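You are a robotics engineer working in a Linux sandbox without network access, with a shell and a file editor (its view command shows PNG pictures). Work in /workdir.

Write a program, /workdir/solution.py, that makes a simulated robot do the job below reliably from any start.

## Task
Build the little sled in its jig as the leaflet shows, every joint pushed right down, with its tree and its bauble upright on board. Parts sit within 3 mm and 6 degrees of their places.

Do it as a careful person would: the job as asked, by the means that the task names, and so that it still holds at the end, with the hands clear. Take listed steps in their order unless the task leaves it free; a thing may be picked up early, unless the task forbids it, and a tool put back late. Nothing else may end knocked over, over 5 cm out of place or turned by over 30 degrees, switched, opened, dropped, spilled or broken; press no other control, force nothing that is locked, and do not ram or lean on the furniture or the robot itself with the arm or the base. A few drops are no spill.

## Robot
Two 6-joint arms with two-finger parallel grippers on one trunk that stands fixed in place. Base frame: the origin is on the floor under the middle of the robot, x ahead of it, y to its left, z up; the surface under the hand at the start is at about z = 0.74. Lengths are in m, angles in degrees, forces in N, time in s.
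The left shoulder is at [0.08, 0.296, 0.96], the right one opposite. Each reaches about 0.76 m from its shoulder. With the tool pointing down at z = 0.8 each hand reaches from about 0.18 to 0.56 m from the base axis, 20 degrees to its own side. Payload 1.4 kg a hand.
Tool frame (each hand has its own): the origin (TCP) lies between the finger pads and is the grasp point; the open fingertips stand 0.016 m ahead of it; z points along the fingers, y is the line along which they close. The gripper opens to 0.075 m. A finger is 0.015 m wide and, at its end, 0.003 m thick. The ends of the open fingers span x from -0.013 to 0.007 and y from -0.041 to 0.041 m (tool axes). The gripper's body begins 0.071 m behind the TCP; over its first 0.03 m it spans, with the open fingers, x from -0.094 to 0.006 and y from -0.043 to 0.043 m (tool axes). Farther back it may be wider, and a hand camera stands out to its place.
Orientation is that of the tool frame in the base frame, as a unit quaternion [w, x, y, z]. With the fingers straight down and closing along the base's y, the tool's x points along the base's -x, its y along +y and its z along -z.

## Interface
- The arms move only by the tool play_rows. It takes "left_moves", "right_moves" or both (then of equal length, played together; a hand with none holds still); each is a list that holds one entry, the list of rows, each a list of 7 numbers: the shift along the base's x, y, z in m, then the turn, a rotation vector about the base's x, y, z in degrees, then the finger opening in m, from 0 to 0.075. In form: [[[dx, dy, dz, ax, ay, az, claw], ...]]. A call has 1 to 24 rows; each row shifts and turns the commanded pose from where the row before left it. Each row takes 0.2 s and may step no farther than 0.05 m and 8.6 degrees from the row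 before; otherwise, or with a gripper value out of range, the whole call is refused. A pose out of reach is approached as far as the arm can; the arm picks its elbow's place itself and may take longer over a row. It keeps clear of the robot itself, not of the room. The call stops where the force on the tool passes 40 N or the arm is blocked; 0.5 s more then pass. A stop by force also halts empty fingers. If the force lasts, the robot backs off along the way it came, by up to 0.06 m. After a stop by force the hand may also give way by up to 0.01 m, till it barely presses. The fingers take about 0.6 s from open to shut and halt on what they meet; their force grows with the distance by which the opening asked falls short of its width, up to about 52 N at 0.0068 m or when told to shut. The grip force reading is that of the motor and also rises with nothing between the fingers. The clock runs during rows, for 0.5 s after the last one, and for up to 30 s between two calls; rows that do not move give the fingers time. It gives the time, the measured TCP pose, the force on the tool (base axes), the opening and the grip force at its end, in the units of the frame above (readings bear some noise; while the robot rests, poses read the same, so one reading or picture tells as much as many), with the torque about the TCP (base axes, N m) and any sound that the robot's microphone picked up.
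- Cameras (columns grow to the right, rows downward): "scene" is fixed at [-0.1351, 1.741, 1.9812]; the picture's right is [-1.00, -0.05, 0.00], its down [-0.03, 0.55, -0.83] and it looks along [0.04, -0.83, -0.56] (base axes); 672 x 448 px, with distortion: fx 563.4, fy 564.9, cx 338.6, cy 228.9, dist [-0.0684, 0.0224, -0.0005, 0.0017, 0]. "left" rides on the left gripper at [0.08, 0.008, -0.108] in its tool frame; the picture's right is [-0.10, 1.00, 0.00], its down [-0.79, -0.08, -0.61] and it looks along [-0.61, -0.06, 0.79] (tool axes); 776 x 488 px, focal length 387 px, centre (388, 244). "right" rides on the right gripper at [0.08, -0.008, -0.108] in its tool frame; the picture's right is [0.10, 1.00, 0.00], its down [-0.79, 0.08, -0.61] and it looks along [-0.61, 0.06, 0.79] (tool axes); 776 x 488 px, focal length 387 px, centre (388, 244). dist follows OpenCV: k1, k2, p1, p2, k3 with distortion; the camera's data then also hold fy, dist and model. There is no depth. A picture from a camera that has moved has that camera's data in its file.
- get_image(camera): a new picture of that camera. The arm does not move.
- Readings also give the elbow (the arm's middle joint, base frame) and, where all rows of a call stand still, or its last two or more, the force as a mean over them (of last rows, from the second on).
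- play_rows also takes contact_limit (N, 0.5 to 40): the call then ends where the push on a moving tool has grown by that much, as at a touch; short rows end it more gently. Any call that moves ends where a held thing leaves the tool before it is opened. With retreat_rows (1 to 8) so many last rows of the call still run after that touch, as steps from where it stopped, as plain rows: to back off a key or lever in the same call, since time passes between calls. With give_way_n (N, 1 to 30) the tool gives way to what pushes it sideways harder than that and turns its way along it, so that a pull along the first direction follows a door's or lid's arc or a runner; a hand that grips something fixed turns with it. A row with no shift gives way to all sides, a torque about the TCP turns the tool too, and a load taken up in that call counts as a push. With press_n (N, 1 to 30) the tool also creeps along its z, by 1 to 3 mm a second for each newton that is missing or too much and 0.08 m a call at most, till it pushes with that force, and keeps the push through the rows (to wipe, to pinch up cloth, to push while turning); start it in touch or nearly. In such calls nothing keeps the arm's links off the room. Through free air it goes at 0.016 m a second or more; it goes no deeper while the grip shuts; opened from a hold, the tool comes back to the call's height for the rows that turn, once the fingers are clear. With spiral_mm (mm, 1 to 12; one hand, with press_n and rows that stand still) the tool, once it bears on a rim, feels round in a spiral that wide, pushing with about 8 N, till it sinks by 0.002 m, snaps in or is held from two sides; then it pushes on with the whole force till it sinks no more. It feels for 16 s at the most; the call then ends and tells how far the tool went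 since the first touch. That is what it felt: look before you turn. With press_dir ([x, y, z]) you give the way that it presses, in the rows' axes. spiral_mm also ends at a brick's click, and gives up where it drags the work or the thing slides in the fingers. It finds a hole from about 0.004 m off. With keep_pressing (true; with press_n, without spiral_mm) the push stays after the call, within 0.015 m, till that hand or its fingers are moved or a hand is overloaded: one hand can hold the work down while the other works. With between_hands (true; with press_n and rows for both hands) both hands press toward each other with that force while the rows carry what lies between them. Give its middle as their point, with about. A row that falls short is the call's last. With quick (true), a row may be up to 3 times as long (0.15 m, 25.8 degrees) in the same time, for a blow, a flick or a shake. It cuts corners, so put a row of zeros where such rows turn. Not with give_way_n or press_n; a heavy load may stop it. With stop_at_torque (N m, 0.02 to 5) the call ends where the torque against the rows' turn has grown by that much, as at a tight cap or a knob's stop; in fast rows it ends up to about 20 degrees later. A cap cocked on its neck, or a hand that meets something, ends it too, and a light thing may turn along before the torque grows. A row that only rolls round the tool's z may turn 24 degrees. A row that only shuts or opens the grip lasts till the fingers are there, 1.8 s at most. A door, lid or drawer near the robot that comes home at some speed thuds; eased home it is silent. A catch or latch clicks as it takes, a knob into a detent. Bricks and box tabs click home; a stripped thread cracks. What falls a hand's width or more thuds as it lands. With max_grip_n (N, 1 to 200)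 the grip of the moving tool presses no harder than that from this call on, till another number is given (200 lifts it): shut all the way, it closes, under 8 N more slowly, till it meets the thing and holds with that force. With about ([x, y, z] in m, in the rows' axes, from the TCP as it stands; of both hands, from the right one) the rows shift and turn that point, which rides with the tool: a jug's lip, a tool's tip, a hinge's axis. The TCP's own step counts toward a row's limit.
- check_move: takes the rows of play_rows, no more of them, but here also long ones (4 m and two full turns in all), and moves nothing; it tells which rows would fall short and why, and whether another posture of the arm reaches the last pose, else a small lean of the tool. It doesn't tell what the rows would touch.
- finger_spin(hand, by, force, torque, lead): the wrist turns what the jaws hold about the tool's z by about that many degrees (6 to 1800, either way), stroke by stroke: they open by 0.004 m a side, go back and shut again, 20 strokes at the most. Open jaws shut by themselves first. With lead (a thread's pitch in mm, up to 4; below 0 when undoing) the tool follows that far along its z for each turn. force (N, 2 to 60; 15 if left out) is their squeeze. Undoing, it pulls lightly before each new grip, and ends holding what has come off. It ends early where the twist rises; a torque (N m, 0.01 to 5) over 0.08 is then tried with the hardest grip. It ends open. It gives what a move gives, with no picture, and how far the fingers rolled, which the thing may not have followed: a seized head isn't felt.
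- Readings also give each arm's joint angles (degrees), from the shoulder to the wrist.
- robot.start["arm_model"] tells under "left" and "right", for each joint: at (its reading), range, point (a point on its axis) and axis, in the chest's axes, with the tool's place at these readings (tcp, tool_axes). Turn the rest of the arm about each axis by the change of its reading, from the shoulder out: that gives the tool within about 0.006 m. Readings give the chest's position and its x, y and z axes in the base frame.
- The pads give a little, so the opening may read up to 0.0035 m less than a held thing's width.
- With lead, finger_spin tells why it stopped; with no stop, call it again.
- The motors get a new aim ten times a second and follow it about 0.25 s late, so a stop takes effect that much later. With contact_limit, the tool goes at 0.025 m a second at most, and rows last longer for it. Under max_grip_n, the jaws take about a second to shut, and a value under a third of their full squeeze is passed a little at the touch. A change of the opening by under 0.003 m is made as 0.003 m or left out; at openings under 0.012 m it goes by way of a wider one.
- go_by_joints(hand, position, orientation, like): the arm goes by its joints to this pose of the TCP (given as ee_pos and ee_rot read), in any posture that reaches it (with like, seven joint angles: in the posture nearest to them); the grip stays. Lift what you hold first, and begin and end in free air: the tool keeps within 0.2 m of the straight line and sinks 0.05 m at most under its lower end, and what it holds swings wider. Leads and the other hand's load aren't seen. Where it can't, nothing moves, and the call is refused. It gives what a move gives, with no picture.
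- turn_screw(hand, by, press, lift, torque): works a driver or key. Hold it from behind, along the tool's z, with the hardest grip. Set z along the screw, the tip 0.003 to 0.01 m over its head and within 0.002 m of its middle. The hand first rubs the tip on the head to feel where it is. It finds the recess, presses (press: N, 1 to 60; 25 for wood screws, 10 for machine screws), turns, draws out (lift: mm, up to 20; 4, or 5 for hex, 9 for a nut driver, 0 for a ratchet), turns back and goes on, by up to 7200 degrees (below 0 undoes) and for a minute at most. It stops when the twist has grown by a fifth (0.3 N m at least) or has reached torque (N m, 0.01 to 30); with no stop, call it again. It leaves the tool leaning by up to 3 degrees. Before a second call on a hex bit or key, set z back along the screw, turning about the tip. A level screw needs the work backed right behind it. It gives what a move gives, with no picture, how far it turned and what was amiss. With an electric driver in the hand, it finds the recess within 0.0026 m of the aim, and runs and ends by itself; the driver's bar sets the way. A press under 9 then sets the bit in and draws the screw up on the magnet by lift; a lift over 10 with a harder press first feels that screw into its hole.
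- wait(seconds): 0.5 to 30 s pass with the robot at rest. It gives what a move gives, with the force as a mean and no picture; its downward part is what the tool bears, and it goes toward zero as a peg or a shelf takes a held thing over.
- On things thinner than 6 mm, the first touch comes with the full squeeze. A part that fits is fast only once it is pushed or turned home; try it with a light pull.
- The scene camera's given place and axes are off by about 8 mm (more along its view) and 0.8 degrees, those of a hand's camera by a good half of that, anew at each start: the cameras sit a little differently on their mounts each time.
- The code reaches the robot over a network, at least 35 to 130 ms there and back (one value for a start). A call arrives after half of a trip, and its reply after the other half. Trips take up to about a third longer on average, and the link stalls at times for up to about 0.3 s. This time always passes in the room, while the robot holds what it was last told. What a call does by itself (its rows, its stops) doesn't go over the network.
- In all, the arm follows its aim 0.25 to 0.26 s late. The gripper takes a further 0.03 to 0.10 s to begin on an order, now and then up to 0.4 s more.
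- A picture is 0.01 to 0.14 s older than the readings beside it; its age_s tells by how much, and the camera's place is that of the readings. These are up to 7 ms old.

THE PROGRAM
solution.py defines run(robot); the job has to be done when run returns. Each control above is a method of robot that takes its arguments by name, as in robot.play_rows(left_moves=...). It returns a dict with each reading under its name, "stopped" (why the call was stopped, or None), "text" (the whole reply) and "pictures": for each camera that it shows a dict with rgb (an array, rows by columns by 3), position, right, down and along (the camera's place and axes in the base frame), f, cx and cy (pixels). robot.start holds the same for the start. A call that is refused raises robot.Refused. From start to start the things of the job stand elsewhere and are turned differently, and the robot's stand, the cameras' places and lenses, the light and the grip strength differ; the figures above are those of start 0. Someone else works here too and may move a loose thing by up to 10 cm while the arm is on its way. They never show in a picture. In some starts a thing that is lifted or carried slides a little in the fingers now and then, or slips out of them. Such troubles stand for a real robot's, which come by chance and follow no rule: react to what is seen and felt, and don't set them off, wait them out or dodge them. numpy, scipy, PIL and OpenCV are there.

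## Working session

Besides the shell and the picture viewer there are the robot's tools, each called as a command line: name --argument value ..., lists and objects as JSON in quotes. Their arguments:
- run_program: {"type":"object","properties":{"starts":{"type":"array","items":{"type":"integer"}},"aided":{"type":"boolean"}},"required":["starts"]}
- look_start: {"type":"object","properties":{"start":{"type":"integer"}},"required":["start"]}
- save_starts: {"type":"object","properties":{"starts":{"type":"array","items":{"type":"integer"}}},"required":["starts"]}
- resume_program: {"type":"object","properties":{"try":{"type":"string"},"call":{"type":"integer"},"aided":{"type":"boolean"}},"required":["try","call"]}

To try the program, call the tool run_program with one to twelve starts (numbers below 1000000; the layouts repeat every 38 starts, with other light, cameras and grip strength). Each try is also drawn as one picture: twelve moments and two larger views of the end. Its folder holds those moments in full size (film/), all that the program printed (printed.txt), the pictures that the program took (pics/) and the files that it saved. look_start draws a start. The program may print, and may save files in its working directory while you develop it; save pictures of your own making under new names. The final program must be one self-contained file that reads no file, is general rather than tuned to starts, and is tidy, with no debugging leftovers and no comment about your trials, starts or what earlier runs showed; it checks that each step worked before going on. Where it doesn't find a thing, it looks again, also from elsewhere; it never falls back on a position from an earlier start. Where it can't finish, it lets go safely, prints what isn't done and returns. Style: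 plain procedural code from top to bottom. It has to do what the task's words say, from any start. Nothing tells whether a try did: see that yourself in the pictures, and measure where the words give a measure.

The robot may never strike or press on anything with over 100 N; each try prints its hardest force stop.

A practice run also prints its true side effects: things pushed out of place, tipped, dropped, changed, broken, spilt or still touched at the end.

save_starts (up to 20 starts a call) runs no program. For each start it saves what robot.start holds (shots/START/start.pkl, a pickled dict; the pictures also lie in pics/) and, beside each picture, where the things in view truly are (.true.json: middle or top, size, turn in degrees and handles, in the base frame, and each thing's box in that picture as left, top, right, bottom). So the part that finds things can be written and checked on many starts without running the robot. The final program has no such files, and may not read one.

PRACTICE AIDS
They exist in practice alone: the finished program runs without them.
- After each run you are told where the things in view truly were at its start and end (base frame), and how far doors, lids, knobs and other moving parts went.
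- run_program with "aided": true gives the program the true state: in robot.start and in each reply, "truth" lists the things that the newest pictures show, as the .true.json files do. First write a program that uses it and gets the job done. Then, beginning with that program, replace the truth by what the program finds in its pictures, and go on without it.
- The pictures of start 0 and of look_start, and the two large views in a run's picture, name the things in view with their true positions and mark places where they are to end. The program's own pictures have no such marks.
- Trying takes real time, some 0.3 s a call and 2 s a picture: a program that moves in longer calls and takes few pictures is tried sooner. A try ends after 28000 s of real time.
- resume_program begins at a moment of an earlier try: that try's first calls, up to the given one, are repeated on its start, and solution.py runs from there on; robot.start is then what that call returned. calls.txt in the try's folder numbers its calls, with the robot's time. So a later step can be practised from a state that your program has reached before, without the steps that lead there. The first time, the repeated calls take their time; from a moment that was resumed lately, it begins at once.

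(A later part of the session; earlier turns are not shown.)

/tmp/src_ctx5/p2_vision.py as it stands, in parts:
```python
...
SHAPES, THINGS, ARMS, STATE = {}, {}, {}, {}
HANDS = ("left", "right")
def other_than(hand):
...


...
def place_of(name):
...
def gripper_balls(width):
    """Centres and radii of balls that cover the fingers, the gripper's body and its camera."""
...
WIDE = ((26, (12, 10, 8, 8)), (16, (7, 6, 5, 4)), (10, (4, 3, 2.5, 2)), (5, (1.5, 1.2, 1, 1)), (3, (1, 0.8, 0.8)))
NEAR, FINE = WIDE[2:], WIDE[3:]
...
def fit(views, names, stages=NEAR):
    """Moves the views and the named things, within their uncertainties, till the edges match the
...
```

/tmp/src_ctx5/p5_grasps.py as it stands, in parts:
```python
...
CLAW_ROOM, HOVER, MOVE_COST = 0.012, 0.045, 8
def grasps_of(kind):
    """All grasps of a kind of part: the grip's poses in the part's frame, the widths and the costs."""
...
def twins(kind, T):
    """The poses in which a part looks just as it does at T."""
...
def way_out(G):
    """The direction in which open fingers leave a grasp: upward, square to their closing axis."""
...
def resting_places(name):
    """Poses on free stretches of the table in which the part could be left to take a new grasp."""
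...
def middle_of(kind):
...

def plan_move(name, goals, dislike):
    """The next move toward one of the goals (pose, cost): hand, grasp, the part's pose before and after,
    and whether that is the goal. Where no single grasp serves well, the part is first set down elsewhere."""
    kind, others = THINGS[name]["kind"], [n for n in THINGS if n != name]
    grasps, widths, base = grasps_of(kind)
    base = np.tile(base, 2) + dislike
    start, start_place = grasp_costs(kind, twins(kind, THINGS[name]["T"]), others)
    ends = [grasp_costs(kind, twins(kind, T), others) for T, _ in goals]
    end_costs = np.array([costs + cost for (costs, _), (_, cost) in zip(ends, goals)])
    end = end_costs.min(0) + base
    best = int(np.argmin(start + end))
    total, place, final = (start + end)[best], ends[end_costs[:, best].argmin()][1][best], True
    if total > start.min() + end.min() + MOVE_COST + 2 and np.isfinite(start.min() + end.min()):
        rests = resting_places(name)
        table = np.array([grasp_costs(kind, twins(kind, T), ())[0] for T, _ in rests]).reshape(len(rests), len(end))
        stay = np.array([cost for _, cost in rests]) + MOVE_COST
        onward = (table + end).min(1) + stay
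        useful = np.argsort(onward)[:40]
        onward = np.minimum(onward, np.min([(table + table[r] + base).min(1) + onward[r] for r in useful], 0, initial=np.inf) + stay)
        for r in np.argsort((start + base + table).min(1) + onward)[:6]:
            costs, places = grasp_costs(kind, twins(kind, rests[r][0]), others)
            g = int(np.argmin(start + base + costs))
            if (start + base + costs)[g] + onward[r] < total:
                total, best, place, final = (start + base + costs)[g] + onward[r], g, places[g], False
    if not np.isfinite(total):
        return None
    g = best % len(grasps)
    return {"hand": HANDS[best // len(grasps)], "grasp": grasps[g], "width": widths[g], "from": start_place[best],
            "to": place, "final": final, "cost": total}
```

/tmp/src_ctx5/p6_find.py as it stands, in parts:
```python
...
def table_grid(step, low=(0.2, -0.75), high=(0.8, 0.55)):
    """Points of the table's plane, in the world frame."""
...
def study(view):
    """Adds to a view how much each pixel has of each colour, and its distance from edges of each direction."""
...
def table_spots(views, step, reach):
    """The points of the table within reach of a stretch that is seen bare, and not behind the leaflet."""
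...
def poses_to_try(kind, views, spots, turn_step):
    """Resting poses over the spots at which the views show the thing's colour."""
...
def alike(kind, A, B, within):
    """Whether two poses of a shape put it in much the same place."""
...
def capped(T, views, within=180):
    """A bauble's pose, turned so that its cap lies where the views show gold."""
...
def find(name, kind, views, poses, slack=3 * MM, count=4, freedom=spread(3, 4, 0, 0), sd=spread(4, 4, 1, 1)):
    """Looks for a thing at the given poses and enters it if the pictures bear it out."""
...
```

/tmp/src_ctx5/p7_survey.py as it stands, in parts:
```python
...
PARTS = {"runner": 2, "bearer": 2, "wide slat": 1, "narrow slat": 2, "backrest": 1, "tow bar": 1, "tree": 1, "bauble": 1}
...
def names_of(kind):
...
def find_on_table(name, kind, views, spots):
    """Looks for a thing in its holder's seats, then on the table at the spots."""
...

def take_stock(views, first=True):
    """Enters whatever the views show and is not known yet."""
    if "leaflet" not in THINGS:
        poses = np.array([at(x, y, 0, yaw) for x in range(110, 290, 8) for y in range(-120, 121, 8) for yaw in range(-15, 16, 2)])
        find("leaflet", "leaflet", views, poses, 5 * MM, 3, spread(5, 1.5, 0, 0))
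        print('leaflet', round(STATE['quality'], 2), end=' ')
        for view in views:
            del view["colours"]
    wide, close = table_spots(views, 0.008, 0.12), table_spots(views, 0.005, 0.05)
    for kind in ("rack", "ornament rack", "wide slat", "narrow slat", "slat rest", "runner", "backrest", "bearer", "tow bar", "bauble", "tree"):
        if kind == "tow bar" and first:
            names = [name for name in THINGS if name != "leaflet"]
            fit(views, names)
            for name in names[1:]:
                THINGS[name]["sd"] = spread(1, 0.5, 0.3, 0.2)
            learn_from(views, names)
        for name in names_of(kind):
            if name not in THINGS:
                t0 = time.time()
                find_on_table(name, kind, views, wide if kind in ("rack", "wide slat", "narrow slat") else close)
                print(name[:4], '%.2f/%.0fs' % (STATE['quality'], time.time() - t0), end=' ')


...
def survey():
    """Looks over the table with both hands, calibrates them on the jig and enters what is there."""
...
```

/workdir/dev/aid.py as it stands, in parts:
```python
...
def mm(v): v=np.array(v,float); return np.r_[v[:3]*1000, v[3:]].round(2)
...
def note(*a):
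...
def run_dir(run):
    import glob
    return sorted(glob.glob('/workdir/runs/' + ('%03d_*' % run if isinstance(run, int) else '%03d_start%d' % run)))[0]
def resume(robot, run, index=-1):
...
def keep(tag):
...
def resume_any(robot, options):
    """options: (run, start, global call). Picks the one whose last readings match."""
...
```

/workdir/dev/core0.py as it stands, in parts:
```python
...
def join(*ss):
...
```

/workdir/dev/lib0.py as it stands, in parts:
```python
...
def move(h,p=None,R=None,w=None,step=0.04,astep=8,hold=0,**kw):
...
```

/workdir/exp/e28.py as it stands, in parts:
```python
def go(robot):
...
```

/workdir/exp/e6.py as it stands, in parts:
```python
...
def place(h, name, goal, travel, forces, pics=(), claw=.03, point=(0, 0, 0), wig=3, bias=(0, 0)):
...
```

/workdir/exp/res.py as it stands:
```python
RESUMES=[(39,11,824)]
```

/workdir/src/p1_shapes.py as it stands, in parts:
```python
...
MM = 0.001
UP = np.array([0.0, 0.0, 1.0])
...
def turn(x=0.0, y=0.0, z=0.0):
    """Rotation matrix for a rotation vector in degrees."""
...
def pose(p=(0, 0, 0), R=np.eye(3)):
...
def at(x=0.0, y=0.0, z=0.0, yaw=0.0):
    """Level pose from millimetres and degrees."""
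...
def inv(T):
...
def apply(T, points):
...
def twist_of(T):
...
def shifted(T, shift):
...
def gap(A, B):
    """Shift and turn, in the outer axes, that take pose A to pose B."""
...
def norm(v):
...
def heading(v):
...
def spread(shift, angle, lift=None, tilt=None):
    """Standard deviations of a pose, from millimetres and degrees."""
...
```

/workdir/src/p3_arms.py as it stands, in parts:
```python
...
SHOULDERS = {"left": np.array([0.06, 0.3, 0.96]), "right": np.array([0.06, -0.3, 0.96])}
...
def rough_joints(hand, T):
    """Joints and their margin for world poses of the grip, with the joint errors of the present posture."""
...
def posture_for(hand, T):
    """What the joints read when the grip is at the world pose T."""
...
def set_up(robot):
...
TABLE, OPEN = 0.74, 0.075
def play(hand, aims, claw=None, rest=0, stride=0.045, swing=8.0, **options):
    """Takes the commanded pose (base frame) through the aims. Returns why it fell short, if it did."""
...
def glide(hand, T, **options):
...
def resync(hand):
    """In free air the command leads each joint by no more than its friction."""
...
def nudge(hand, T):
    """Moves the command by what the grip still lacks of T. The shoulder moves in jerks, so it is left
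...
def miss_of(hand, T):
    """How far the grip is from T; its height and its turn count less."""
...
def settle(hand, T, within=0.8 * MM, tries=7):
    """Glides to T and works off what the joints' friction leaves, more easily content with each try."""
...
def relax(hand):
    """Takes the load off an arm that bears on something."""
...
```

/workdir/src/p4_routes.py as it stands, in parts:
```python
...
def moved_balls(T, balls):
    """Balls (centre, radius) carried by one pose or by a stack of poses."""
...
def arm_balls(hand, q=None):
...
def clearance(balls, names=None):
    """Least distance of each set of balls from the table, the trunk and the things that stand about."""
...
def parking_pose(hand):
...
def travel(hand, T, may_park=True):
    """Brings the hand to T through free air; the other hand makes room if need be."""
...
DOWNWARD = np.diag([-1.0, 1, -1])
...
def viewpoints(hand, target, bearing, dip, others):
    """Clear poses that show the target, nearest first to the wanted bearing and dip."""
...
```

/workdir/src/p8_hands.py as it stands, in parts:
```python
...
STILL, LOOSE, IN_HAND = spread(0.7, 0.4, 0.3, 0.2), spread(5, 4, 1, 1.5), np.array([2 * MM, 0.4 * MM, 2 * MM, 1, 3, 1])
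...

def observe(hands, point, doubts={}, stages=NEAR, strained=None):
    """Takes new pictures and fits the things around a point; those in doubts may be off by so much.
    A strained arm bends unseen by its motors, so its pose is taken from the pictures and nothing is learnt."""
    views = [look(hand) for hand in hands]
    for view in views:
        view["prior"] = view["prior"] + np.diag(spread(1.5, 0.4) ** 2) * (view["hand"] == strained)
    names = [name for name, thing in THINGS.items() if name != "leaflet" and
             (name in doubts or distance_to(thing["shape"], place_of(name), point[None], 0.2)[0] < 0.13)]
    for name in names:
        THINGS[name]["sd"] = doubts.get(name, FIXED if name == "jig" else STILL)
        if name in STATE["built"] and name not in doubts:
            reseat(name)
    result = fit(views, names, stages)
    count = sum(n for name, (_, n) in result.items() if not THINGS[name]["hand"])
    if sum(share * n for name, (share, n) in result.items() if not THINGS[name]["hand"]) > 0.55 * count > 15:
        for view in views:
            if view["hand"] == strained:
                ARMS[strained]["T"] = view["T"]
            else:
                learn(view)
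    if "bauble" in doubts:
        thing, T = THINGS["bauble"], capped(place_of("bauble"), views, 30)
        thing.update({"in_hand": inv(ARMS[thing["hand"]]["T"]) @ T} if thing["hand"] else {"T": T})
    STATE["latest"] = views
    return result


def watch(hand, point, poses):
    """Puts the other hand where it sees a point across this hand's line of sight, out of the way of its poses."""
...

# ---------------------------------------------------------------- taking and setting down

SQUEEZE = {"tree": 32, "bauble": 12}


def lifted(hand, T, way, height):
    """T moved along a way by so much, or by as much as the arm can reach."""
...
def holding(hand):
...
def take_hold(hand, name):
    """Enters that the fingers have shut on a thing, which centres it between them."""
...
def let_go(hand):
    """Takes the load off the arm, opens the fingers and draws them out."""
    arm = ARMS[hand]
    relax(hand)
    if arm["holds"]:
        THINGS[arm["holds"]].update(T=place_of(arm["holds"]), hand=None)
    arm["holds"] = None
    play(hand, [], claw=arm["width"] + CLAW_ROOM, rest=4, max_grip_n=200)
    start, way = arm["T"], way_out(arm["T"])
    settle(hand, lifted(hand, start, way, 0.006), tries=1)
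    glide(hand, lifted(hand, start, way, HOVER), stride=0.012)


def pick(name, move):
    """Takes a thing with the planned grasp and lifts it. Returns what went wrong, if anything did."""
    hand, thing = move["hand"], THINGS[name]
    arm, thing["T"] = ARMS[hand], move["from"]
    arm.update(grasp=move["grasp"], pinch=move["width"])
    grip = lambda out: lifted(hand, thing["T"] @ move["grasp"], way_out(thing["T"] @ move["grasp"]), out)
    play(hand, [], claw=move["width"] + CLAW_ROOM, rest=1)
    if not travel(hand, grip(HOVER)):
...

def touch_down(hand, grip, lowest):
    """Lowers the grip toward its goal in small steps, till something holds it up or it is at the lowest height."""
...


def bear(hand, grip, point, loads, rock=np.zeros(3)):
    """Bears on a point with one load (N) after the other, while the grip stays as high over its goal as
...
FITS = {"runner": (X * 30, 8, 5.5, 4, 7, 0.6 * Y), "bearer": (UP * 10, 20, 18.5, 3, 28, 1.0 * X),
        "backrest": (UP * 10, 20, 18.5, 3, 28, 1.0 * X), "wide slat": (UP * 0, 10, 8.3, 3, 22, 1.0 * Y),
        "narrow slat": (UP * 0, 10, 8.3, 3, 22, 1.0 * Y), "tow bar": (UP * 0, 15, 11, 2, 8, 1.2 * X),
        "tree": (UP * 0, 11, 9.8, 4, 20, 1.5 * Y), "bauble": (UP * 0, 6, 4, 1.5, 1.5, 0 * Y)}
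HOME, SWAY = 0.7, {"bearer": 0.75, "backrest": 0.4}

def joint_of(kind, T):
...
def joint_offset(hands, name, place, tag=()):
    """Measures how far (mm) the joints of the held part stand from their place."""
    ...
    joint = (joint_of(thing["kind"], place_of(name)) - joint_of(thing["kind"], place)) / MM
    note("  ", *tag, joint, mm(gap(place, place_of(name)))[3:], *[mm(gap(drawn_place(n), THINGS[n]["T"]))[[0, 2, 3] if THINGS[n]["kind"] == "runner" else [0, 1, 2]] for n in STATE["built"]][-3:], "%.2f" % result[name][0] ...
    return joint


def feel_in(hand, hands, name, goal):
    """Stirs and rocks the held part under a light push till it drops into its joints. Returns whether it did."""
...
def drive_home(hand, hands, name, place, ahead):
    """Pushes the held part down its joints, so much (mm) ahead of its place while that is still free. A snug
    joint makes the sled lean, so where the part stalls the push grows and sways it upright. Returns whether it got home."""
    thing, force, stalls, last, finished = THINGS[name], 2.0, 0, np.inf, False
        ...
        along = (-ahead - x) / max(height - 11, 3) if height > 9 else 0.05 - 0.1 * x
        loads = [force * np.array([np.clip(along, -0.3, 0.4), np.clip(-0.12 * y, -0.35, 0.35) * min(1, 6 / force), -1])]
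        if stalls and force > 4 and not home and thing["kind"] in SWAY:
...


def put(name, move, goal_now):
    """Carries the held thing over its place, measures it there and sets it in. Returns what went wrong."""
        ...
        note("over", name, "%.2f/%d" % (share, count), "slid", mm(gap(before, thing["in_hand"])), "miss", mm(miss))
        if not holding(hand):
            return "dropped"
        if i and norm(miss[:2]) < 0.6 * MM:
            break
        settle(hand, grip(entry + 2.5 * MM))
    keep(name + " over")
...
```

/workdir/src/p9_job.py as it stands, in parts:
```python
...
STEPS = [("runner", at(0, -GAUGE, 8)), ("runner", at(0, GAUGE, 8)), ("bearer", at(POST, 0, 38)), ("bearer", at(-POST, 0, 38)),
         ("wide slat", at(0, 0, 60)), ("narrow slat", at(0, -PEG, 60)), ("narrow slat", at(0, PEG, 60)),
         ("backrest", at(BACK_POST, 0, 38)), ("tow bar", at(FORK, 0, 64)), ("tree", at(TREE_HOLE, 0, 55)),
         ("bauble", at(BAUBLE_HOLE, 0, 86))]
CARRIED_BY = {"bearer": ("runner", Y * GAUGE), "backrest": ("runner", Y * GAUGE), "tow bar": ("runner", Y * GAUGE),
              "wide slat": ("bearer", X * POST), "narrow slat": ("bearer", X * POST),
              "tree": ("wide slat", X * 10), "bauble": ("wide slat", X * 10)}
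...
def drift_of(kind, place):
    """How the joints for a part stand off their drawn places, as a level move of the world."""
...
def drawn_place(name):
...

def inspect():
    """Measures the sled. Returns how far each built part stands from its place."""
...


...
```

```bash
cd /workdir && cp -r src src_v8 && python3 - <<'E'
s=open('src/p8_hands.py').read()
def cut(s,a,b): i=s.index(a); j=s.index(b,i) if b else len(s); return i,j
def rep(s,a,b,new): i,j=cut(s,a,b); return s[:i]+new+s[j:]
def sub(s,a,b): assert s.count(a)==1,(a,s.count(a)); return s.replace(a,b)
s=sub(s,'def observe(hands, point, doubts={}, stages=NEAR, strained=None):','def observe(hands, point, doubts={}, stages=NEAR, strained=None, reach=0.13):')
s=sub(s,'point[None], 0.2)[0] < 0.13)]','point[None], reach + 0.05)[0] < reach)]')
s=sub(s,'    result = fit(views, names, stages)\n','    result = fit(views, names, stages) if names else {}\n')
s=sub(s,'''    STATE["latest"] = views
    return result
''','''    STATE["latest"] = views
    return {name: share * count / (count + 3) for name, (share, count) in result.items()}
''')
s=sub(s,'''# ---------------------------------------------------------------- taking and setting down
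''','''def look_down(point, sides):
    """Views of the table around a point, from above and from so many degrees to the side."""
    views = []
    for side in sides:
        for hand in sorted(HANDS, key=lambda h: norm(apply(STATE["base"], SHOULDERS[h]) - point)):
            other, bearing = other_than(hand), heading(point - apply(STATE["base"], SHOULDERS[hand])) + side
            parked = arm_balls(other, posture_for(other, parking_pose(other)))
            play(hand, [], claw=CLAW_ROOM, rest=1)
            if any(travel(hand, T) for T in islice(viewpoints(hand, point, bearing, 70 - abs(side) / 2, parked), 2)):
                observe([hand], point, {}, WIDE, reach=0.25)
                views.append(study(STATE["latest"][0]))
                break
    return views


def search(name, kind, near=None):
    """Looks for a part around a point, then all over the table, and last for one that leans on something."""
    THINGS.pop(name, None)
    views, spots = [], table_grid(0.005)
    for sides in ((0, 35), (-35,)) if near is not None else ():
        views += look_down(near * (1, 1, 0), sides)
        if views and find_on_table(name, kind, views, spots[norm(spots - near * (1, 1, 0)) < 0.17]):
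            return True
    if views and find_askew(name, kind, views, spots[norm(spots - near * (1, 1, 0)) < 0.15]):
        return True
    for y, x in product((0.35, 0.05, -0.25, -0.52), (0.33, 0.58)):
        views += look_down(apply(STATE["base"], (x, y, TABLE)), (0,))
    spots = table_spots(views + STATE["views"], 0.005, 0.08)
    return find_on_table(name, kind, views, spots) or find_askew(name, kind, views, spots)


# ---------------------------------------------------------------- taking and setting down
''')
s=sub(s,'SQUEEZE = {"tree": 32, "bauble": 12}\n','''SQUEEZE = {"tree": 32, "bauble": 12}
MATCH = {"runner": 0.6, "bearer": 0.58, "wide slat": 0.75, "narrow slat": 0.78, "backrest": 0.68, "tow bar": 0.52,
         "tree": 0.45, "bauble": 0.3}
''')
s=rep(s,'def pick(name, move):','def touch_down','''def grasp(name, move, match):
    """Shuts the fingers on a thing as planned, if its edges match so well there. Returns what went wrong, if anything."""
    hand, thing = move["hand"], THINGS[name]
    arm, thing["T"] = ARMS[hand], move["from"]
    arm.update(grasp=move["grasp"], pinch=move["width"])
    grip = lambda out: lifted(hand, thing["T"] @ move["grasp"], way_out(thing["T"] @ move["grasp"]), out)
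    play(hand, [], claw=move["width"] + CLAW_ROOM, rest=1)
    if not travel(hand, grip(HOVER)):
        return "no way"
    for doubt, stages, outs in ((LOOSE, WIDE, [0.02]), (LOOSE / 2, WIDE[1:], [0.02, 0.009, 0]), (LOOSE / 3, NEAR, [0])):
        share = observe([hand], thing["T"][:3, 3], {name: doubt}, stages)[name]
        note("pick", name, "%.2f" % share, mm(gap(move["from"], thing["T"])), mm(gap(grip(0), arm["T"])))
        if doubt is LOOSE and (share < match or not alike(thing["kind"], thing["T"], move["from"], 0.012)):
            return "moved"
        if any(settle(hand, grip(out), (1.8 if out else 1.1) * MM) for out in outs):
            break
    if miss_of(hand, grip(0)) > 4 * MM:
        let_go(hand)
        return "blocked"
    play(hand, [], claw=0, rest=7, max_grip_n=SQUEEZE.get(thing["kind"], 200))
    note("width", arm["width"], arm["squeeze"], mm(gap(grip(0), arm["T"])))
    if not -6 * MM < arm["width"] - move["width"] < 3 * MM:
        let_go(hand)
        return "missed"
    take_hold(hand, name)
    return None


def lift(hand):
    """Raises what the hand holds straight up. Returns what went wrong, if anything."""
    start = ARMS[hand]["T"]
    nudge(hand, shifted(start, UP * 0.008))
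    glide(hand, lifted(hand, start, UP, HOVER), stride=0.012)
    return None if holding(hand) else "dropped"


def measure_in_hand(hands, name, point):
    """Finds how the held part sits in the fingers, even if it has slid. Returns whether it was made out."""
    thing, enough = THINGS[name], MATCH[THINGS[name]["kind"]]
    guess = thing["in_hand"]
    best = observe(hands, point, {name: IN_HAND}, WIDE)[name], thing["in_hand"]
    for angle, x, z in product((0, -12, 12, -26, 26), (0, -8, 8), (0, 8)) if best[0] < enough else ():
        thing["in_hand"] = at(x, 0, z) @ pose(R=turn(y=angle)) @ guess
        share, count = fit([dict(view) for view in STATE["latest"]], [name], WIDE)[name]
        best = max(best, (share * count / (count + 3), thing["in_hand"]), key=lambda found: found[0])
    thing["in_hand"] = best[1]
    note("held", name, "%.2f" % best[0], mm(twist_of(best[1] @ inv(guess))))
    return best[0] > enough - 0.1


''')
s=sub(s,'settle(hand, lifted(hand, start, way, 0.006), tries=1)','nudge(hand, lifted(hand, start, way, 0.006))')
s=sub(s,'"tow bar": (UP * 0, 15, 11, 2, 8, 1.2 * X)','"tow bar": (UP * 0, 15, 11, 2, 18, 1.2 * X)')
s=sub(s,'HOME, SWAY = 0.7, {"bearer": 0.75, "backrest": 0.4}','HOME, SWAY, RAKE = 0.7, {"bearer": 0.75, "backrest": 0.4}, {"tow bar": 0.65}')
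s=sub(s,'"%.2f" % result[name][0], "ADRIFT"','"%.2f" % result[name], "ADRIFT"')
s=sub(s,'''        loads = [force * np.array([np.clip(along, -0.3, 0.4), np.clip''','''        along = RAKE[thing["kind"]] * min(force / 5, 1) if thing["kind"] in RAKE else np.clip(along, -0.3, 0.4)
        loads = [force * np.array([along, np.clip''')
s=sub(s,'''joint makes the sled lean, so where the part stalls the push grows and sways it upright. Returns whether it got home."""''',
'''joint makes the sled lean, so where the part stalls the push grows and sways it upright; the push on the
    tow bar is raked, or the sled would tip. Returns whether it got home."""''')
s=rep(s,'def put(name, move, goal_now):',None,'''def straighten(hand, hands, name, place):
    """Eases a seated part sideways, and the leaning sled with it, till it stands over its place."""
    thing, side = THINGS[name], 0.0
    for _ in range(9):
        if bear(hand, place @ inv(thing["in_hand"]), joint_of(thing["kind"], place), [np.array([0, side, -2.0])]):
            break
        y = joint_offset(hands, name, place, ("straighten", side))[1]
        if abs(y) < 0.7 or not holding(hand):
            break
        side = np.clip(side - np.sign(y) * min(0.3 + 0.3 * abs(y), 1), -6, 6)


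def seat(hand, hands, name, place):
    """Drives the held part home, straightens the sled and lets go."""
    kind = THINGS[name]["kind"]
    drive_home(hand, hands, name, place, 1.4 * (kind == "bearer" and len(STATE["built"]) == 2))
    if kind not in ("runner", "bauble"):
        straighten(hand, hands, name, place)
    keep(name + " in")
    leave(hand, hands, name)


def leave(hand, hands, name):
    seen = place_of(name)
    let_go(hand)
    THINGS[name]["T"] = seen
    observe(hands, apply(seen, middle_of(THINGS[name]["kind"])), {name: spread(2, 2)})


def has_room(hand, T):
    """Whether the arm reaches T, and the fingers fit in there."""
    balls = moved_balls(T, gripper_balls(ARMS[hand]["width"]))
    return rough_joints(hand, T)[1] > -1 and clearance(balls) > -2 * MM


def put(name, move, goal_now):
    """Carries the held thing over its place, measures it there and sets it in. Returns what went wrong, if anything."""
    hand, thing = move["hand"], THINGS[name]
    arm, entry = ARMS[hand], FITS[thing["kind"]][1] * MM if move["final"] else 2 * MM
    grip = lambda height: lifted(hand, goal_now() @ inv(thing["in_hand"]), UP, height)
    if not travel(hand, grip(entry + 0.025)):
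        return "no way"
    point = apply(goal_now(), middle_of(thing["kind"]))
    hands = watch(hand, point, [grip(0), grip(HOVER)])
    if not holding(hand) or not measure_in_hand(hands, name, point) or move["final"] and not has_room(hand, grip(0)):
        return "badly held"
    for i in range(4):
        settle(hand, grip(entry + 3 * MM))
        share = observe(hands, point, {name: IN_HAND / (2 + i)})[name]
        miss = gap(shifted(goal_now(), UP * (entry + 3 * MM)), place_of(name))
        note("over", name, "%.2f" % share, "miss", mm(miss))
        if not holding(hand) or norm(miss[:2]) < (0.7 + 0.2 * i) * MM * (1 if move["final"] else 4):
            break
    keep(name + " over")
    resync(hand)
    touch_down(hand, grip(0), FITS[thing["kind"]][2] * MM - MM if move["final"] else -1.5 * MM)
    if not move["final"]:
        leave(hand, hands, name)
    elif feel_in(hand, hands, name, goal_now()):
        seat(hand, hands, name, move["to"])
    else:
        relax(hand)
        return lift(hand) or "not in"
    return None
''')
open('src/p8_hands.py','w').write(s)

s=open('src/p7_survey.py').read()
s=sub(s,'''def take_stock(''','''def find_askew(name, kind, views, spots):
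    """Looks for a part that has come to lie on other things or leans on them."""
    poses = np.concatenate([poses_to_try(kind, views, spots[::2] + UP * height, 12) for height in (0.008, 0.017, 0.035, 0.065)])
    return len(poses) > 0 and find(name, kind, views, poses, 5 * MM, 6, spread(5, 6, 6, 12), spread(5, 6))


def take_stock(''')
open('src/p7_survey.py','w').write(s)
E
sed -n '/^def ball_outline/,/^def edge_peaks/p' src/p2_vision.py | head -70
```

```text
def ball_outline(radius, centre, count=90):
    """The rim of a ball (or of a stack of them) as a camera sees it: points, directions and outward normals."""
    centre, a = centre[..., None, :], np.linspace(0, 2 * np.pi, count, endpoint=False)[:, None]
    sight, ratio = unit(centre), (radius / norm(centre)[..., None]).clip(0, 0.9)
    u = unit(np.cross(sight, (0, 1, 0)))
    out = np.cos(a) * u + np.sin(a) * np.cross(sight, u)
    return centre - sight * radius * ratio + out * radius * np.sqrt(1 - ratio ** 2), np.cross(sight, out), out


def visible_edges(view, shape, T, blockers=(), masked=True):
    """The edge points in view of a shape at T (camera frame): points, picture normals, brighter side."""
    P, R = apply(T, shape["point"]), T[:3, :3]
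    a, b, along = shape["a"] @ R.T, shape["b"] @ R.T, shape["along"] @ R.T
    sees_a, sees_b = (a * P).sum(1) < 0, (b * P).sum(1) < 0
    keep = np.choose(shape["kind"], [sees_a | sees_b, sees_a & sees_b, sees_a ^ sees_b])
    both, tone = sees_a & sees_b, TONE[shape["finish"]]
    rise = np.where(both, tone[:, 1] - tone[:, 0], 0.47 - np.where(sees_a, tone[:, 0], tone[:, 1]))
    toward = np.where(both[:, None], b - a, a + b) * (np.sign(rise) * (abs(rise) > 0.15))[:, None]
    P, along, toward = P[keep], along[keep], toward[keep]
    if "ball" in shape:
        P, along, toward = ball_outline(shape["ball"], T[:3, 3])
    k = np.flatnonzero(P[:, 2] > 0.03)
    uv, size = pixels(view, P[k]), np.array(view["free"].shape[::-1])
    k = k[((uv > 3) & (uv < size - 4)).all(1)]
    if masked:
        uv = pixels(view, P[k]).round().astype(int)
        k = k[view["free"][uv[:, 1], uv[:, 0]]]
    for other, T_other in [(shape, T), *blockers]:
        k = k[~hidden_by(other, T_other, P[k])] if len(k) else k
    k = k[norm(np.cross(unit(P[k]), along[k])) > 0.25]
    P, uv = P[k], pixels(view, P[k])
    normal = unit(pixels(view, P + along[k] * MM) - uv)[:, ::-1] * (-1, 1)
    return P, normal, np.sign(((pixels(view, P + toward[k] * MM) - uv) * normal).sum(1))


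def edge_peaks(view, uv, normal, brighter, reach, keep=5):
```

```bash
cd /workdir && python3 - <<'E'
def sub(s,a,b): assert s.count(a)==1,(a,s.count(a)); return s.replace(a,b)
s=open('src/p8_hands.py').read()
s=sub(s,'''    if not holding(hand) or not measure_in_hand(hands, name, point) or move["final"] and not has_room(hand, grip(0)):
        return "badly held"
''','''    if not holding(hand):
        return "dropped"
    if not (measure_in_hand(hands, name, point) and has_room(hand, grip(0))) and move["final"]:
        return "badly held"
''')
s=sub(s,'''        if not holding(hand) or norm(miss[:2])''','''        if not holding(hand):
            return "dropped"
        if norm(miss[:2])''')
s+='''

def set_aside(hand, name, origin):
    """Lays the held part on a free stretch of the table, or else back where it came from."""
    thing = THINGS[name]
    poses = np.array([T for rest, cost in resting_places(name) if cost < 2 for T in twins(thing["kind"], rest)]).reshape(-1, 4, 4)
    grips = poses @ inv(thing["in_hand"])
    worth = np.minimum(rough_joints(hand, grips)[1], 12) / 12 - grips[:, 2, 2]
    roomy = (poses[k] for k in np.argsort(-worth)[:60] if has_room(hand, grips[k]))
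    for T in [*islice(roomy, 3), origin]:
        if holding(hand) and not put(name, {"hand": hand, "final": False}, lambda: T):
            break
'''
open('src/p8_hands.py','w').write(s)

s=open('src/p9_job.py').read()
s=s[:s.index('def inspect():')]+'''def shun(kind, move, dislike):
    """Adds a cost to the grasps that are like one that failed."""
    grasps, failed = grasps_of(kind)[0], twins(kind, at()) @ move["grasp"]
    like = ((grasps[:, :3, 2] @ failed[:, :3, 2].T > 0.97) & (grasps[:, :3, 1] @ failed[:, :3, 1].T > 0.9)
            & (cdist(grasps[:, :3, 3], failed[:, :3, 3]) < 0.015)).any(1)
    dislike.reshape(2, -1)[HANDS.index(move["hand"])] += 5 * like


def goals_for(kind, place):
    return [(place, 0)] + [(place @ pose(R=turn(y=a)), 2 - 0.7 * a) for a in (-4, -8, -12, -16) if kind == "backrest"]


def bring(name, kind, place):
    """Brings a part into its place, whatever happens to it on the way. Returns whether it got there."""
    dislike, match = np.zeros(2 * len(grasps_of(kind)[0])), MATCH[kind]
    if name not in THINGS:
        search(name, kind)
    for _ in range(9):
        move = name in THINGS and plan_move(name, goals_for(kind, place), dislike)
        note(name, "plan", move and (move["hand"], move["final"], "%.1f" % move["cost"], "%.0f" % (move["width"] / MM)), move and mm(twist_of(move["to"] @ move["grasp"] @ pose(R=DOWNWARD))))
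        if not move:
            return False
        hand, goal_now = move["hand"], lambda: (drift_of(kind, place) if move["final"] else at()) @ move["to"]
        trouble = grasp(name, move, match) or lift(hand) or put(name, move, goal_now)
        if trouble == "not in":
            note("TROUBLE", trouble)
            trouble = put(name, move, goal_now)
        if not trouble and move["final"]:
            STATE["built"][name] = place
            return True
        if trouble: note("TROUBLE", trouble)
        if trouble and ARMS[hand]["holds"] and holding(hand):
            shun(kind, move, dislike)
            set_aside(hand, name, move["from"])
        if ARMS[hand]["holds"] and holding(hand):
            return False
        if ARMS[hand]["holds"] or trouble in ("moved", "missed"):
            last = place_of(name) if ARMS[hand]["holds"] else move["from"]
            ARMS[hand]["holds"] = None
            if search(name, kind, apply(last, middle_of(kind))) and alike(kind, THINGS[name]["T"], move["from"], 3 * MM):
                match -= 0.1
            note("SEARCH", name in THINGS and mm(gap(last, THINGS[name]["T"])), STATE["quality"])
        if trouble in ("no way", "blocked", "missed"):
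            shun(kind, move, dislike)
    return False


def inspect():
    """Measures the sled. Returns the built parts that are not seen in their places, and those that don't sit right."""
    shares, gone, amiss = observe(HANDS, UP * 0.05, {}, WIDE[1:]), [], []
    for name in STATE["built"]:
        kind, T, drawn = THINGS[name]["kind"], THINGS[name]["T"], drawn_place(name)
        offset, half = gap(drawn, T), CARRIED_BY.get(kind, (None, X * 80))[1]
        height = offset[2] / MM + abs(turn(*offset[3:]) @ half)[2]
        if kind == "bauble":
            THINGS[name]["T"] = T = capped(T, STATE["latest"], 30)
        slant = np.degrees(np.arccos(min(T[:3, 2] @ drawn[:3, 2], 1))) * (kind != "tow bar")
        if kind == "bearer" and "wide slat" in STATE["built"]:
            continue
        if shares[name] < MATCH[kind] - 0.15:
            gone.append(name)
        elif height > 1.5 or abs(offset[1]) > 2 * MM or slant > 5:
            amiss.append(name)
    note("sled", *["%s%s(%s|%.1f)" % (n[0], n[-1], " ".join("%.1f" % x for x in mm(gap(drawn_place(n), THINGS[n]["T"]))), shares[n]) for n in STATE["built"]])
    if gone or amiss: note("FAULT", gone, amiss)
    return gone, amiss


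def look_over_sled():
    """Puts the hands where they see the sled from either side."""
    for hand, side in zip(HANDS, (-35, 35)):
        other, middle = other_than(hand), UP * 0.05
        busy = arm_balls(other, posture_for(other, parking_pose(other)) if hand == HANDS[0] else None)
        bearing = heading(middle - apply(STATE["base"], SHOULDERS[hand])) + side / 2
        play(hand, [], claw=CLAW_ROOM, rest=1)
        any(travel(hand, T, hand == HANDS[0]) for T in islice(viewpoints(hand, middle, bearing, 42, busy), 3))


def press_again(name):
    """Takes hold of a built part where it is and drives it home."""
    thing, place = THINGS[name], STATE["built"][name]
    thing["T"] = drawn_place(name) if not alike(thing["kind"], thing["T"], drawn_place(name), 0.012) else thing["T"]
    move = plan_move(name, [(place, 0)], 0, directly=True)
    note(name, "again", move and (move["hand"], "%.1f" % move["cost"]))
    del STATE["built"][name]
    if move and not grasp(name, move, 0):
        hands = watch(move["hand"], place[:3, 3], [ARMS[move["hand"]]["T"], shifted(ARMS[move["hand"]]["T"], UP * HOVER)])
        seat(move["hand"], hands, name, move["to"])
    STATE["built"][name] = place


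def mend(closely):
    """Checks the sled and puts right what is wrong with it. Returns the parts that stay wrong."""
    for round_ in range(4):
        if not closely and not any(inspect()):
            return []
        look_over_sled()
        gone, amiss = inspect()
        keep("sled %d %d" % (len(STATE["built"]), round_))
        kinds = {THINGS[name]["kind"]: name for name in STATE["built"]}
        loose = [name for name in gone + amiss if THINGS[name]["kind"] == "bauble" or name in gone and
                 THINGS[name]["kind"] not in [CARRIED_BY[kind][0] for kind in kinds if kind in CARRIED_BY]]
        if not gone + amiss or round_ == 3:
            break
        if loose:
            name, kind = loose[0], THINGS[loose[0]]["kind"]
            place = STATE["built"].pop(name)
            if name in gone:
                search(name, kind, place[:3, 3])
            if not bring(name, kind, place):
                return [name]
        else:
            name = (amiss + gone)[0]
            carries = THINGS[name]["kind"] in ("runner", "bearer")
            press_again(kinds.get("narrow slat", kinds.get("wide slat", name)) if carries else name)
    return gone + amiss


def build():
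    """Goes through the leaflet's steps. Returns what is left undone."""
    for number, (kind, place) in enumerate(STEPS):
        if number < len(STATE["built"]): continue
        left = [name for name in names_of(kind) if name not in STATE["built"]]
        left.sort(key=lambda name: norm(THINGS[name]["T"][:3, 3] - place[:3, 3]) if name in THINGS else np.inf)
        if not bring(left[0], kind, place):
            return [f"{kind} not fitted" for kind, _ in STEPS[number:]]
        keep(left[0] + " end")
        wrong = mend(number == len(STEPS) - 1)
        if len(STATE["built"]) <= number:
            return [f"{name} came off" for name in wrong] + [f"{kind} not fitted" for kind, _ in STEPS[number + 1:]]
    return [f"{name} does not sit right" for name in wrong]


def clear_hands():
    for hand in HANDS:
        if ARMS[hand]["holds"]:
            glide(hand, shifted(ARMS[hand]["T"], -UP * 0.25), contact_limit=8)
            let_go(hand)
    for hand in HANDS:
        travel(hand, parking_pose(hand))
'''
open('src/p9_job.py','w').write(s)
s=open('src/p5_grasps.py').read()
s=sub(s,'def plan_move(name, goals, dislike):','def plan_move(name, goals, dislike, directly=False):')
s=sub(s,'    if total > start.min() + end.min() + MOVE_COST + 2 and np.isfinite(start.min() + end.min()):','    if total > start.min() + end.min() + MOVE_COST + 2 and np.isfinite(start.min() + end.min()) and not directly:')
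open('src/p5_grasps.py','w').write(s)
E
cat > exp/e8.py <<'E'
def go(robot):
    set_up(robot); STATE['built'] = {}; t0 = time.time()
    survey(); note('survey', round(time.time() - t0), 'jig', mm(twist_of(inv(STATE['base'])))[[0,1,5]], 'missing', [n for k in list(PARTS)+['leaflet','rack','slat rest','ornament rack'] for n in names_of(k) if n not in THINGS])
    left = build(); clear_hands()
    note('FIN', left, round(time.time() - t0))
E
cat > exp/e18.py <<'E'
def go(robot):
    resume_any(robot, RESUMES)
    left = build(); clear_hands()
    note('FIN', left)
E
cat > dev/n.py <<'E'
"""compact notes: n.py RUN [START] [from to [width]]"""
import sys,glob,re
run=int(sys.argv[1]); pat='%03d_start%s'%(run,sys.argv[2] if len(sys.argv)>2 else '*')
for d in sorted(glob.glob('/workdir/runs/'+pat)):
    try: L=[l.rstrip() for l in open(d+'/notes.txt')]
    except OSError: print('==',d[-12:],'no notes'); continue
    if len(sys.argv)>3:
        a,b=int(sys.argv[3]),int(sys.argv[4]) if len(sys.argv)>4 else 10**6
        for l in L:
            if l and a<=int(l.split()[0])<=b: print(re.sub(' +',' ',l)[:int(sys.argv[5]) if len(sys.argv)>5 else 150])
        continue
    cur=dict(t='== '+d.split('/')[-1],f=0,d=0,x=[]); out=[cur]
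    for l in L:
        if not l: continue
        w=l.split()
        if ' plan ' in l or ' again ' in l:
            m=re.match(r"(\d+) (.*) plan (None|False|\('(\w)\w+', (\w)\w+, '([\d.]+)')",l)
            t='%s %s:%s'%(m[1],m[2][:4],'NONE' if not m[4] else m[4]+('' if m[5]=='T' else '(rest)')+m[6].split('.')[0]) if m else l
            cur=dict(t=t,f=0,d=0,F=0,h='',x=[]); out.append(cur)
        elif w[1]=='feel': cur['f']+=1
        elif w[1]=='drive':
            v=re.findall(r'\[(.*?)\]',l); cur['d']+=1; cur['F']=-float(v[0].split()[2]); cur['h']=v[1].split()[2]
        elif w[1] not in('pick','over','down','width','sled','held','straighten'): cur['x'].append(' '.join(w)[:120].replace("'",''))
    print(' | '.join(' '.join([c['t']]+(['f%d'%c['f']] if c['f']>3 else [])+(['d%d F%.0f h%s'%(c['d'],c['F'],c['h'])] if c['d'] and (c['d']>18 or abs(float(c['h']))>0.6) else ['F%.0f'%c['F']] if c['d'] else [])+c['x']) for c in out))
E
echo "RESUMES=[(39,11,744)]" > exp/res.py; python3 build.py; python3 build.py dev/aid.py exp/res.py exp/e18.py
```

```text
2044 lines
undefined: ['keep', 'mm', 'note', 'time']
unused: ['BLUE', 'between', 'build', 'clear_hands', 'set_up', 'survey']
2190 lines
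undefined: []
unused: 
```

resume_program --try "039_start11" --call 744

```text
start 11: the program ran to its end; ended at 1087 s after 307 calls; force stops 0; side effects: none; picture: runs/048_start11/film.png
truly, at the start (base frame, m): sled runner middle [0.398, 0.359, 0.778], turned -90.0 degrees; sled runner middle [0.398, 0.314, 0.778], turned -90.0 degrees; cross bearer middle [0.252, 0.269, 0.756], turned -176.0 degrees; cross bearer middle [0.393, 0.441, 0.76], turned -90.0 degrees; backrest middle [0.473, 0.441, 0.784], turned -90.0 degrees; narrow slat middle [0.292, 0.014, 0.756], turned -90.0 degrees; narrow slat middle [0.293, -0.106, 0.756], turned -90.0 degrees; wide slat middle [0.293, -0.046, 0.756], turned -90.0 degrees; tow bar middle [0.238, 0.117, 0.748], turned 160.0 degrees; small bauble middle [0.511, 0.065, 0.772], turned -128.0 degrees; mini yarn tree middle [0.512, -0.115, 0.777], turned -104.0 degrees; slat rest middle [0.293, -0.046, 0.746], turned -90.0 degrees; slotted rack middle [0.408, 0.399, 0.745], turned -90.0 degrees; ornament rack middle [0.438, 0.005, 0.748], turned -111.0 degrees; green mailer left inner wall middle [0.325, -0.276, 0.741], turned to -0.0 degrees (shut 90.0, open 0.0); leaflet middle [0.678, 0.201, 0.873], turned -94.0 degrees
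truly, at the end (base frame, m): sled runner middle [0.405, 0.251, 0.76], turned 62.0 degrees; sled runner middle [0.407, 0.144, 0.784], turned -90.0 degrees; cross bearer middle [0.472, 0.185, 0.796], turned 90.0 degrees; cross bearer middle [0.367, 0.185, 0.79], turned 90.0 degrees; backrest middle [0.511, 0.194, 0.822], turned -90.0 degrees; narrow slat middle [0.419, 0.144, 0.807], turned -90.0 degrees; narrow slat middle [0.419, 0.228, 0.8], turned -90.0 degrees; wide slat middle [0.419, 0.186, 0.803], turned -90.0 degrees; tow bar middle [0.304, 0.187, 0.796], turned 90.0 degrees; small bauble middle [0.511, 0.065, 0.772], turned -128.0 degrees; mini yarn tree middle [0.512, -0.115, 0.777], turned -104.0 degrees; green mailer front wall middle [0.253, -0.48, 0.741], turned to -0.0 degrees (shut 90.0, open 0.0); green mailer middle [0.325, -0.48, 0.741], turned -90.0 degrees; green mailer left front ear middle [0.255, -0.363, 0.741], turned to -0.0 degrees (shut 90.0, open 0.0); green mailer left outer wall middle [0.325, -0.345, 0.741], turned to -0.0 degrees (shut 90.0, open 0.0); slotted rack middle [0.408, 0.399, 0.745], turned -90.0 degrees
truly, parts that move: green mailer left inner wall turns from 90 (shut) to 0 (open) degrees: -0 at the start, -0 to -0 on the way, -0 at the end; green mailer front wall turns from 90 (shut) to 0 (open) degrees: -0 at the start, -0 to -0 on the way, -0 at the end; green mailer left outer wall turns from 90 (shut) to 0 (open) degrees: -0 at the start, -0 to -0 on the way, -0 at the end; green mailer left front ear turns from 90 (shut) to 0 (open) degrees: -0 at the start, -0 to -0 on the way, -0 at the end; green mailer left wall top turns from 90 (shut) to 0 (open) degrees: -0 at the start, -0 to -0 on the way, -0 at the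 end; green mailer right front ear turns from 90 (shut) to 0 (open) degrees: -0 at the start, -0 to -0 on the way, -0 at the end
resumed (39, 11) 744 miss 0.0018
```

```bash
cd /workdir && python3 dev/n.py 48; python3 dev/n.py 48 11 744 900 230 | grep -v " pick " | cut -c1-230 | head -50
```

```text
== 048_start11 | 745 tow :r3 756 TROUBLE blocked | 756 tow :l6 d9 F15 h-1.0 777 travel right out of reach 779 travel right out of reach 781 travel right out of reach 859 FAULT [narrow slat 2, backrest] [wide slat, narrow slat 1] 865 FAULT [narrow slat 2] [wide slat, narrow slat 1, backrest] | 875 narr:l1 F6 966 FAULT [runner 2, backrest] [wide slat, narrow slat 1, tow bar, narrow slat 2] 972 FAULT [runner 2] [runner 1, wide slat, narrow slat 1, backrest, tow bar, narrow slat 2] | 972 narrow slat 2 again ('left', '1.3') F6 1011 FAULT [runner 2, backrest] [runner 1, wide slat, narrow slat 1, tow bar, narrow slat 2] 1017 FAULT [runner 2, backrest] [runner 1, wide slat, narrow slat 1, tow bar, narrow slat 2] | 1027 back:l1 1043 travel left no way 1043 TROUBLE no way 1044 travel left no way 1051 FIN [backrest came off, tree not fitted, bauble not fitted]
745 tow bar plan ('right', True, '3.5', '13') [-115.5 -4.8 77.2 15.7 -15.7 89.0]
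756 TROUBLE blocked
756 tow bar plan ('left', True, '6.1', '13') [-115.5 1.6 81.9 -3.9 -3.9 -89.9]
771 width 0.0125 50.6 [-0.2 -0.5 0.7 0.3 0.1 -0.4]
777 travel right out of reach
779 travel right out of reach
781 travel right out of reach
785 held tow bar 0.69 [0.6 0.0 -1.8 0.1 1.1 -0.0]
788 over tow bar 0.72 miss [0.0 0.8 0.7 -0.1 -0.5 0.1]
791 over tow bar 0.72 miss [0.0 0.6 0.4 -0.4 0.0 -0.2]
796 down [-0.5 0.2 10.7 -0.1 -0.2 0.1]
798 feel [0.0 0.0 1.5] [-0.1 0.7 10.0] [-0.0 -0.2 0.1] [2.0 -3.8 0.0] [0.1 3.3 0.7] [0.0 0.0 -0.6] 0.76
800 drive [0.0 0.0 0.0] 1 [0.0 2.1 9.8] [-0.3 -0.2 0.1] [2.0 -3.7 0.1] [0.1 3.4 0.7] [0.0 0.0 -0.6] 0.76
803 drive [0.5 -0.5 -2.0] 1 [0.1 1.9 9.5] [-0.1 -0.2 0.0] [1.9 -3.7 0.1] [0.1 3.1 0.5] [0.0 0.0 -0.6] 0.76
806 drive [1.6 -0.8 -3.5] 1 [0.3 1.9 8.9] [0.2 0.5 -0.1] [1.9 -3.7 0.1] [0.1 3.1 0.2] [0.0 0.0 -0.6] 0.76
809 drive [3.4 -1.2 -5.2] 1 [0.4 2.1 8.5] [0.2 0.3 -0.2] [1.9 -3.5 0.1] [0.0 3.3 -0.0] [0.0 0.0 -0.6] 0.76
812 drive [4.6 -1.5 -7.1] 1 [0.5 2.0 7.5] [0.3 0.2 -0.4] [1.9 -3.6 0.1] [-0.1 3.4 -0.0] [0.0 0.0 -0.6] 0.76
815 drive [6.0 -1.4 -9.3] 1 [0.6 1.8 4.9] [0.3 0.1 -0.4] [1.9 -3.6 0.2] [-0.1 3.1 -0.3] [0.0 0.0 -0.6] 0.77
818 drive [6.0 -1.3 -9.3] 1 [0.8 1.8 2.7] [0.2 0.2 -0.6] [1.9 -3.6 0.2] [0.1 3.7 1.0] [0.0 0.0 -0.6] 0.77
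821 drive [6.0 -1.3 -9.3] 1 [0.7 1.8 0.6] [0.0 0.2 -0.4] [2.1 -3.8 0.3] [-0.0 4.1 1.4] [0.0 0.0 -0.6] 0.75
824 drive [9.8 -1.3 -15.1] 1 [0.5 2.2 -1.0] [-0.3 0.1 -0.3] [2.0 -3.8 0.2] [-0.4 4.2 0.4] [0.0 0.0 -0.6] 0.73
827 straighten 0 [0.4 1.6 -0.8] [0.0 0.3 -0.3] [1.9 -4.0 0.5] [-0.3 3.6 1.0] [0.0 0.0 -0.6] 0.75
830 straighten -0.778 [0.4 1.4 -0.9] [0.1 0.6 -0.3] [1.8 -4.0 0.6] [-0.3 3.4 0.9] [0.0 0.0 -0.6] 0.75
833 straighten -1.51 [0.4 1.5 -0.9] [0.3 0.4 -0.2] [1.8 -4.0 0.5] [-0.4 3.3 1.0] [0.0 0.0 -0.6] 0.77
836 straighten -2.25 [0.3 1.5 -0.9] [0.3 0.4 -0.2] [1.8 -4.1 0.6] [-0.4 3.4 1.1] [0.0 0.0 -0.6] 0.76
839 straighten -3 [0.3 1.5 -0.9] [0.3 0.3 -0.2] [1.8 -4.1 0.6] [-0.5 3.3 1.1] [0.0 0.0 -0.6] 0.76
842 straighten -3.75 [0.2 1.4 -0.9] [0.2 0.3 -0.2] [1.8 -4.2 0.6] [-0.5 3.3 1.1] [0.0 0.0 -0.6] 0.75
845 straighten -4.48 [0.2 1.4 -1.0] [0.3 0.3 -0.2] [1.7 -4.1 0.6] [-0.5 3.3 1.1] [0.0 0.0 -0.6] 0.77
848 straighten -5.19 [0.2 1.2 -1.0] [0.4 0.3 -0.2] [1.8 -4.2 0.5] [-0.5 3.2 1.2] [0.0 0.0 -0.6] 0.77
851 straighten -5.84 [0.1 1.0 -0.9] [0.3 0.3 -0.2] [1.7 -4.3 0.7] [-0.5 3.1 1.2] [0.0 0.0 -0.6] 0.77
859 sled r1(-0.2 0.0 -0.2 0.0 -0.1 -0.0|0.9) r2(0.2 0.1 -0.2 -2.6 -0.1 -0.0|0.8) b2(-0.1 -0.9 0.6 -0.0 0.2 -0.5|0.4) b1(1.0 3.7 0.9 -0.6 0.0 1.2|0.5) wt(-0.6 4.7 4.5 -4.0 0.2 -0.1|0.9) n2(1.4 -2.4 -1.4 -0.7 0.1 0.1|0.5) n1(-0.4 4.
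859 FAULT ['narrow slat 2', 'backrest'] ['wide slat', 'narrow slat 1']
865 sled r1(-0.0 0.0 -0.1 0.2 -0.2 0.0|0.9) r2(-0.0 0.0 -0.3 -2.4 0.0 -0.1|0.9) b2(0.9 1.6 0.7 -0.8 0.1 0.1|0.5) b1(0.2 2.3 1.0 -0.1 0.1 0.3|0.5) wt(-0.4 4.4 4.5 -4.2 0.0 -0.1|0.9) n2(4.2 -4.6 -1.3 -2.1 0.0 0.1|0.5) n1(-0.4 3.8 2.
865 FAULT ['narrow slat 2'] ['wide slat', 'narrow slat 1', 'backrest']
875 narrow slat 2 plan ('left', True, '1.5', '20') [-0.5 -42.0 69.0 0.0 -5.0 0.0]
886 width 0.0191 51.4 [-0.8 -0.2 -0.8 0.3 0.7 -0.1]
892 held narrow slat 2 0.85 [0.7 -0.0 -0.1 0.1 -0.6 -0.1]
```

```bash
cd /workdir && python3 dev/n.py 48 11 744 760; ls runs/048_start11/*.jpg | xargs -n1 basename | tr '\n' ' '; python3 - <<'E'
import cv2,numpy as np
d='runs/048_start11/'
ims=[cv2.imread(d+n+'.jpg') for n in ('tow_bar_over','sled_9_0')]
W=max(i.shape[1] for i in ims)
ims=[np.pad(i[130:488],((0,0),(0,W-i.shape[1]),(0,0))) for i in ims]
cv2.imwrite('/tmp/a.png',np.vstack(ims))
E
```

```text
745 tow bar plan ('right', True, '3.5', '13') [-115.5 -4.8 77.2 15.7 -15.7 89.0]
749 pick tow bar 0.84 [0.7 -1.1 0.1 -0.3 0.5 -0.0] [3.5 -1.8 46.7 -0.1 -1.1 -0.4]
751 pick tow bar 0.75 [0.5 -1.0 0.0 -0.3 0.5 0.1] [0.7 -1.4 19.0 0.2 -0.2 -0.1]
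756 TROUBLE blocked
756 tow bar plan ('left', True, '6.1', '13') [-115.5 1.6 81.9 -3.9 -3.9 -89.9]
narrow_slat_2_in.jpg narrow_slat_2_over.jpg sled_9_0.jpg sled_9_1.jpg sled_9_2.jpg tow_bar_end.jpg tow_bar_in.jpg tow_bar_over.jpg 
```

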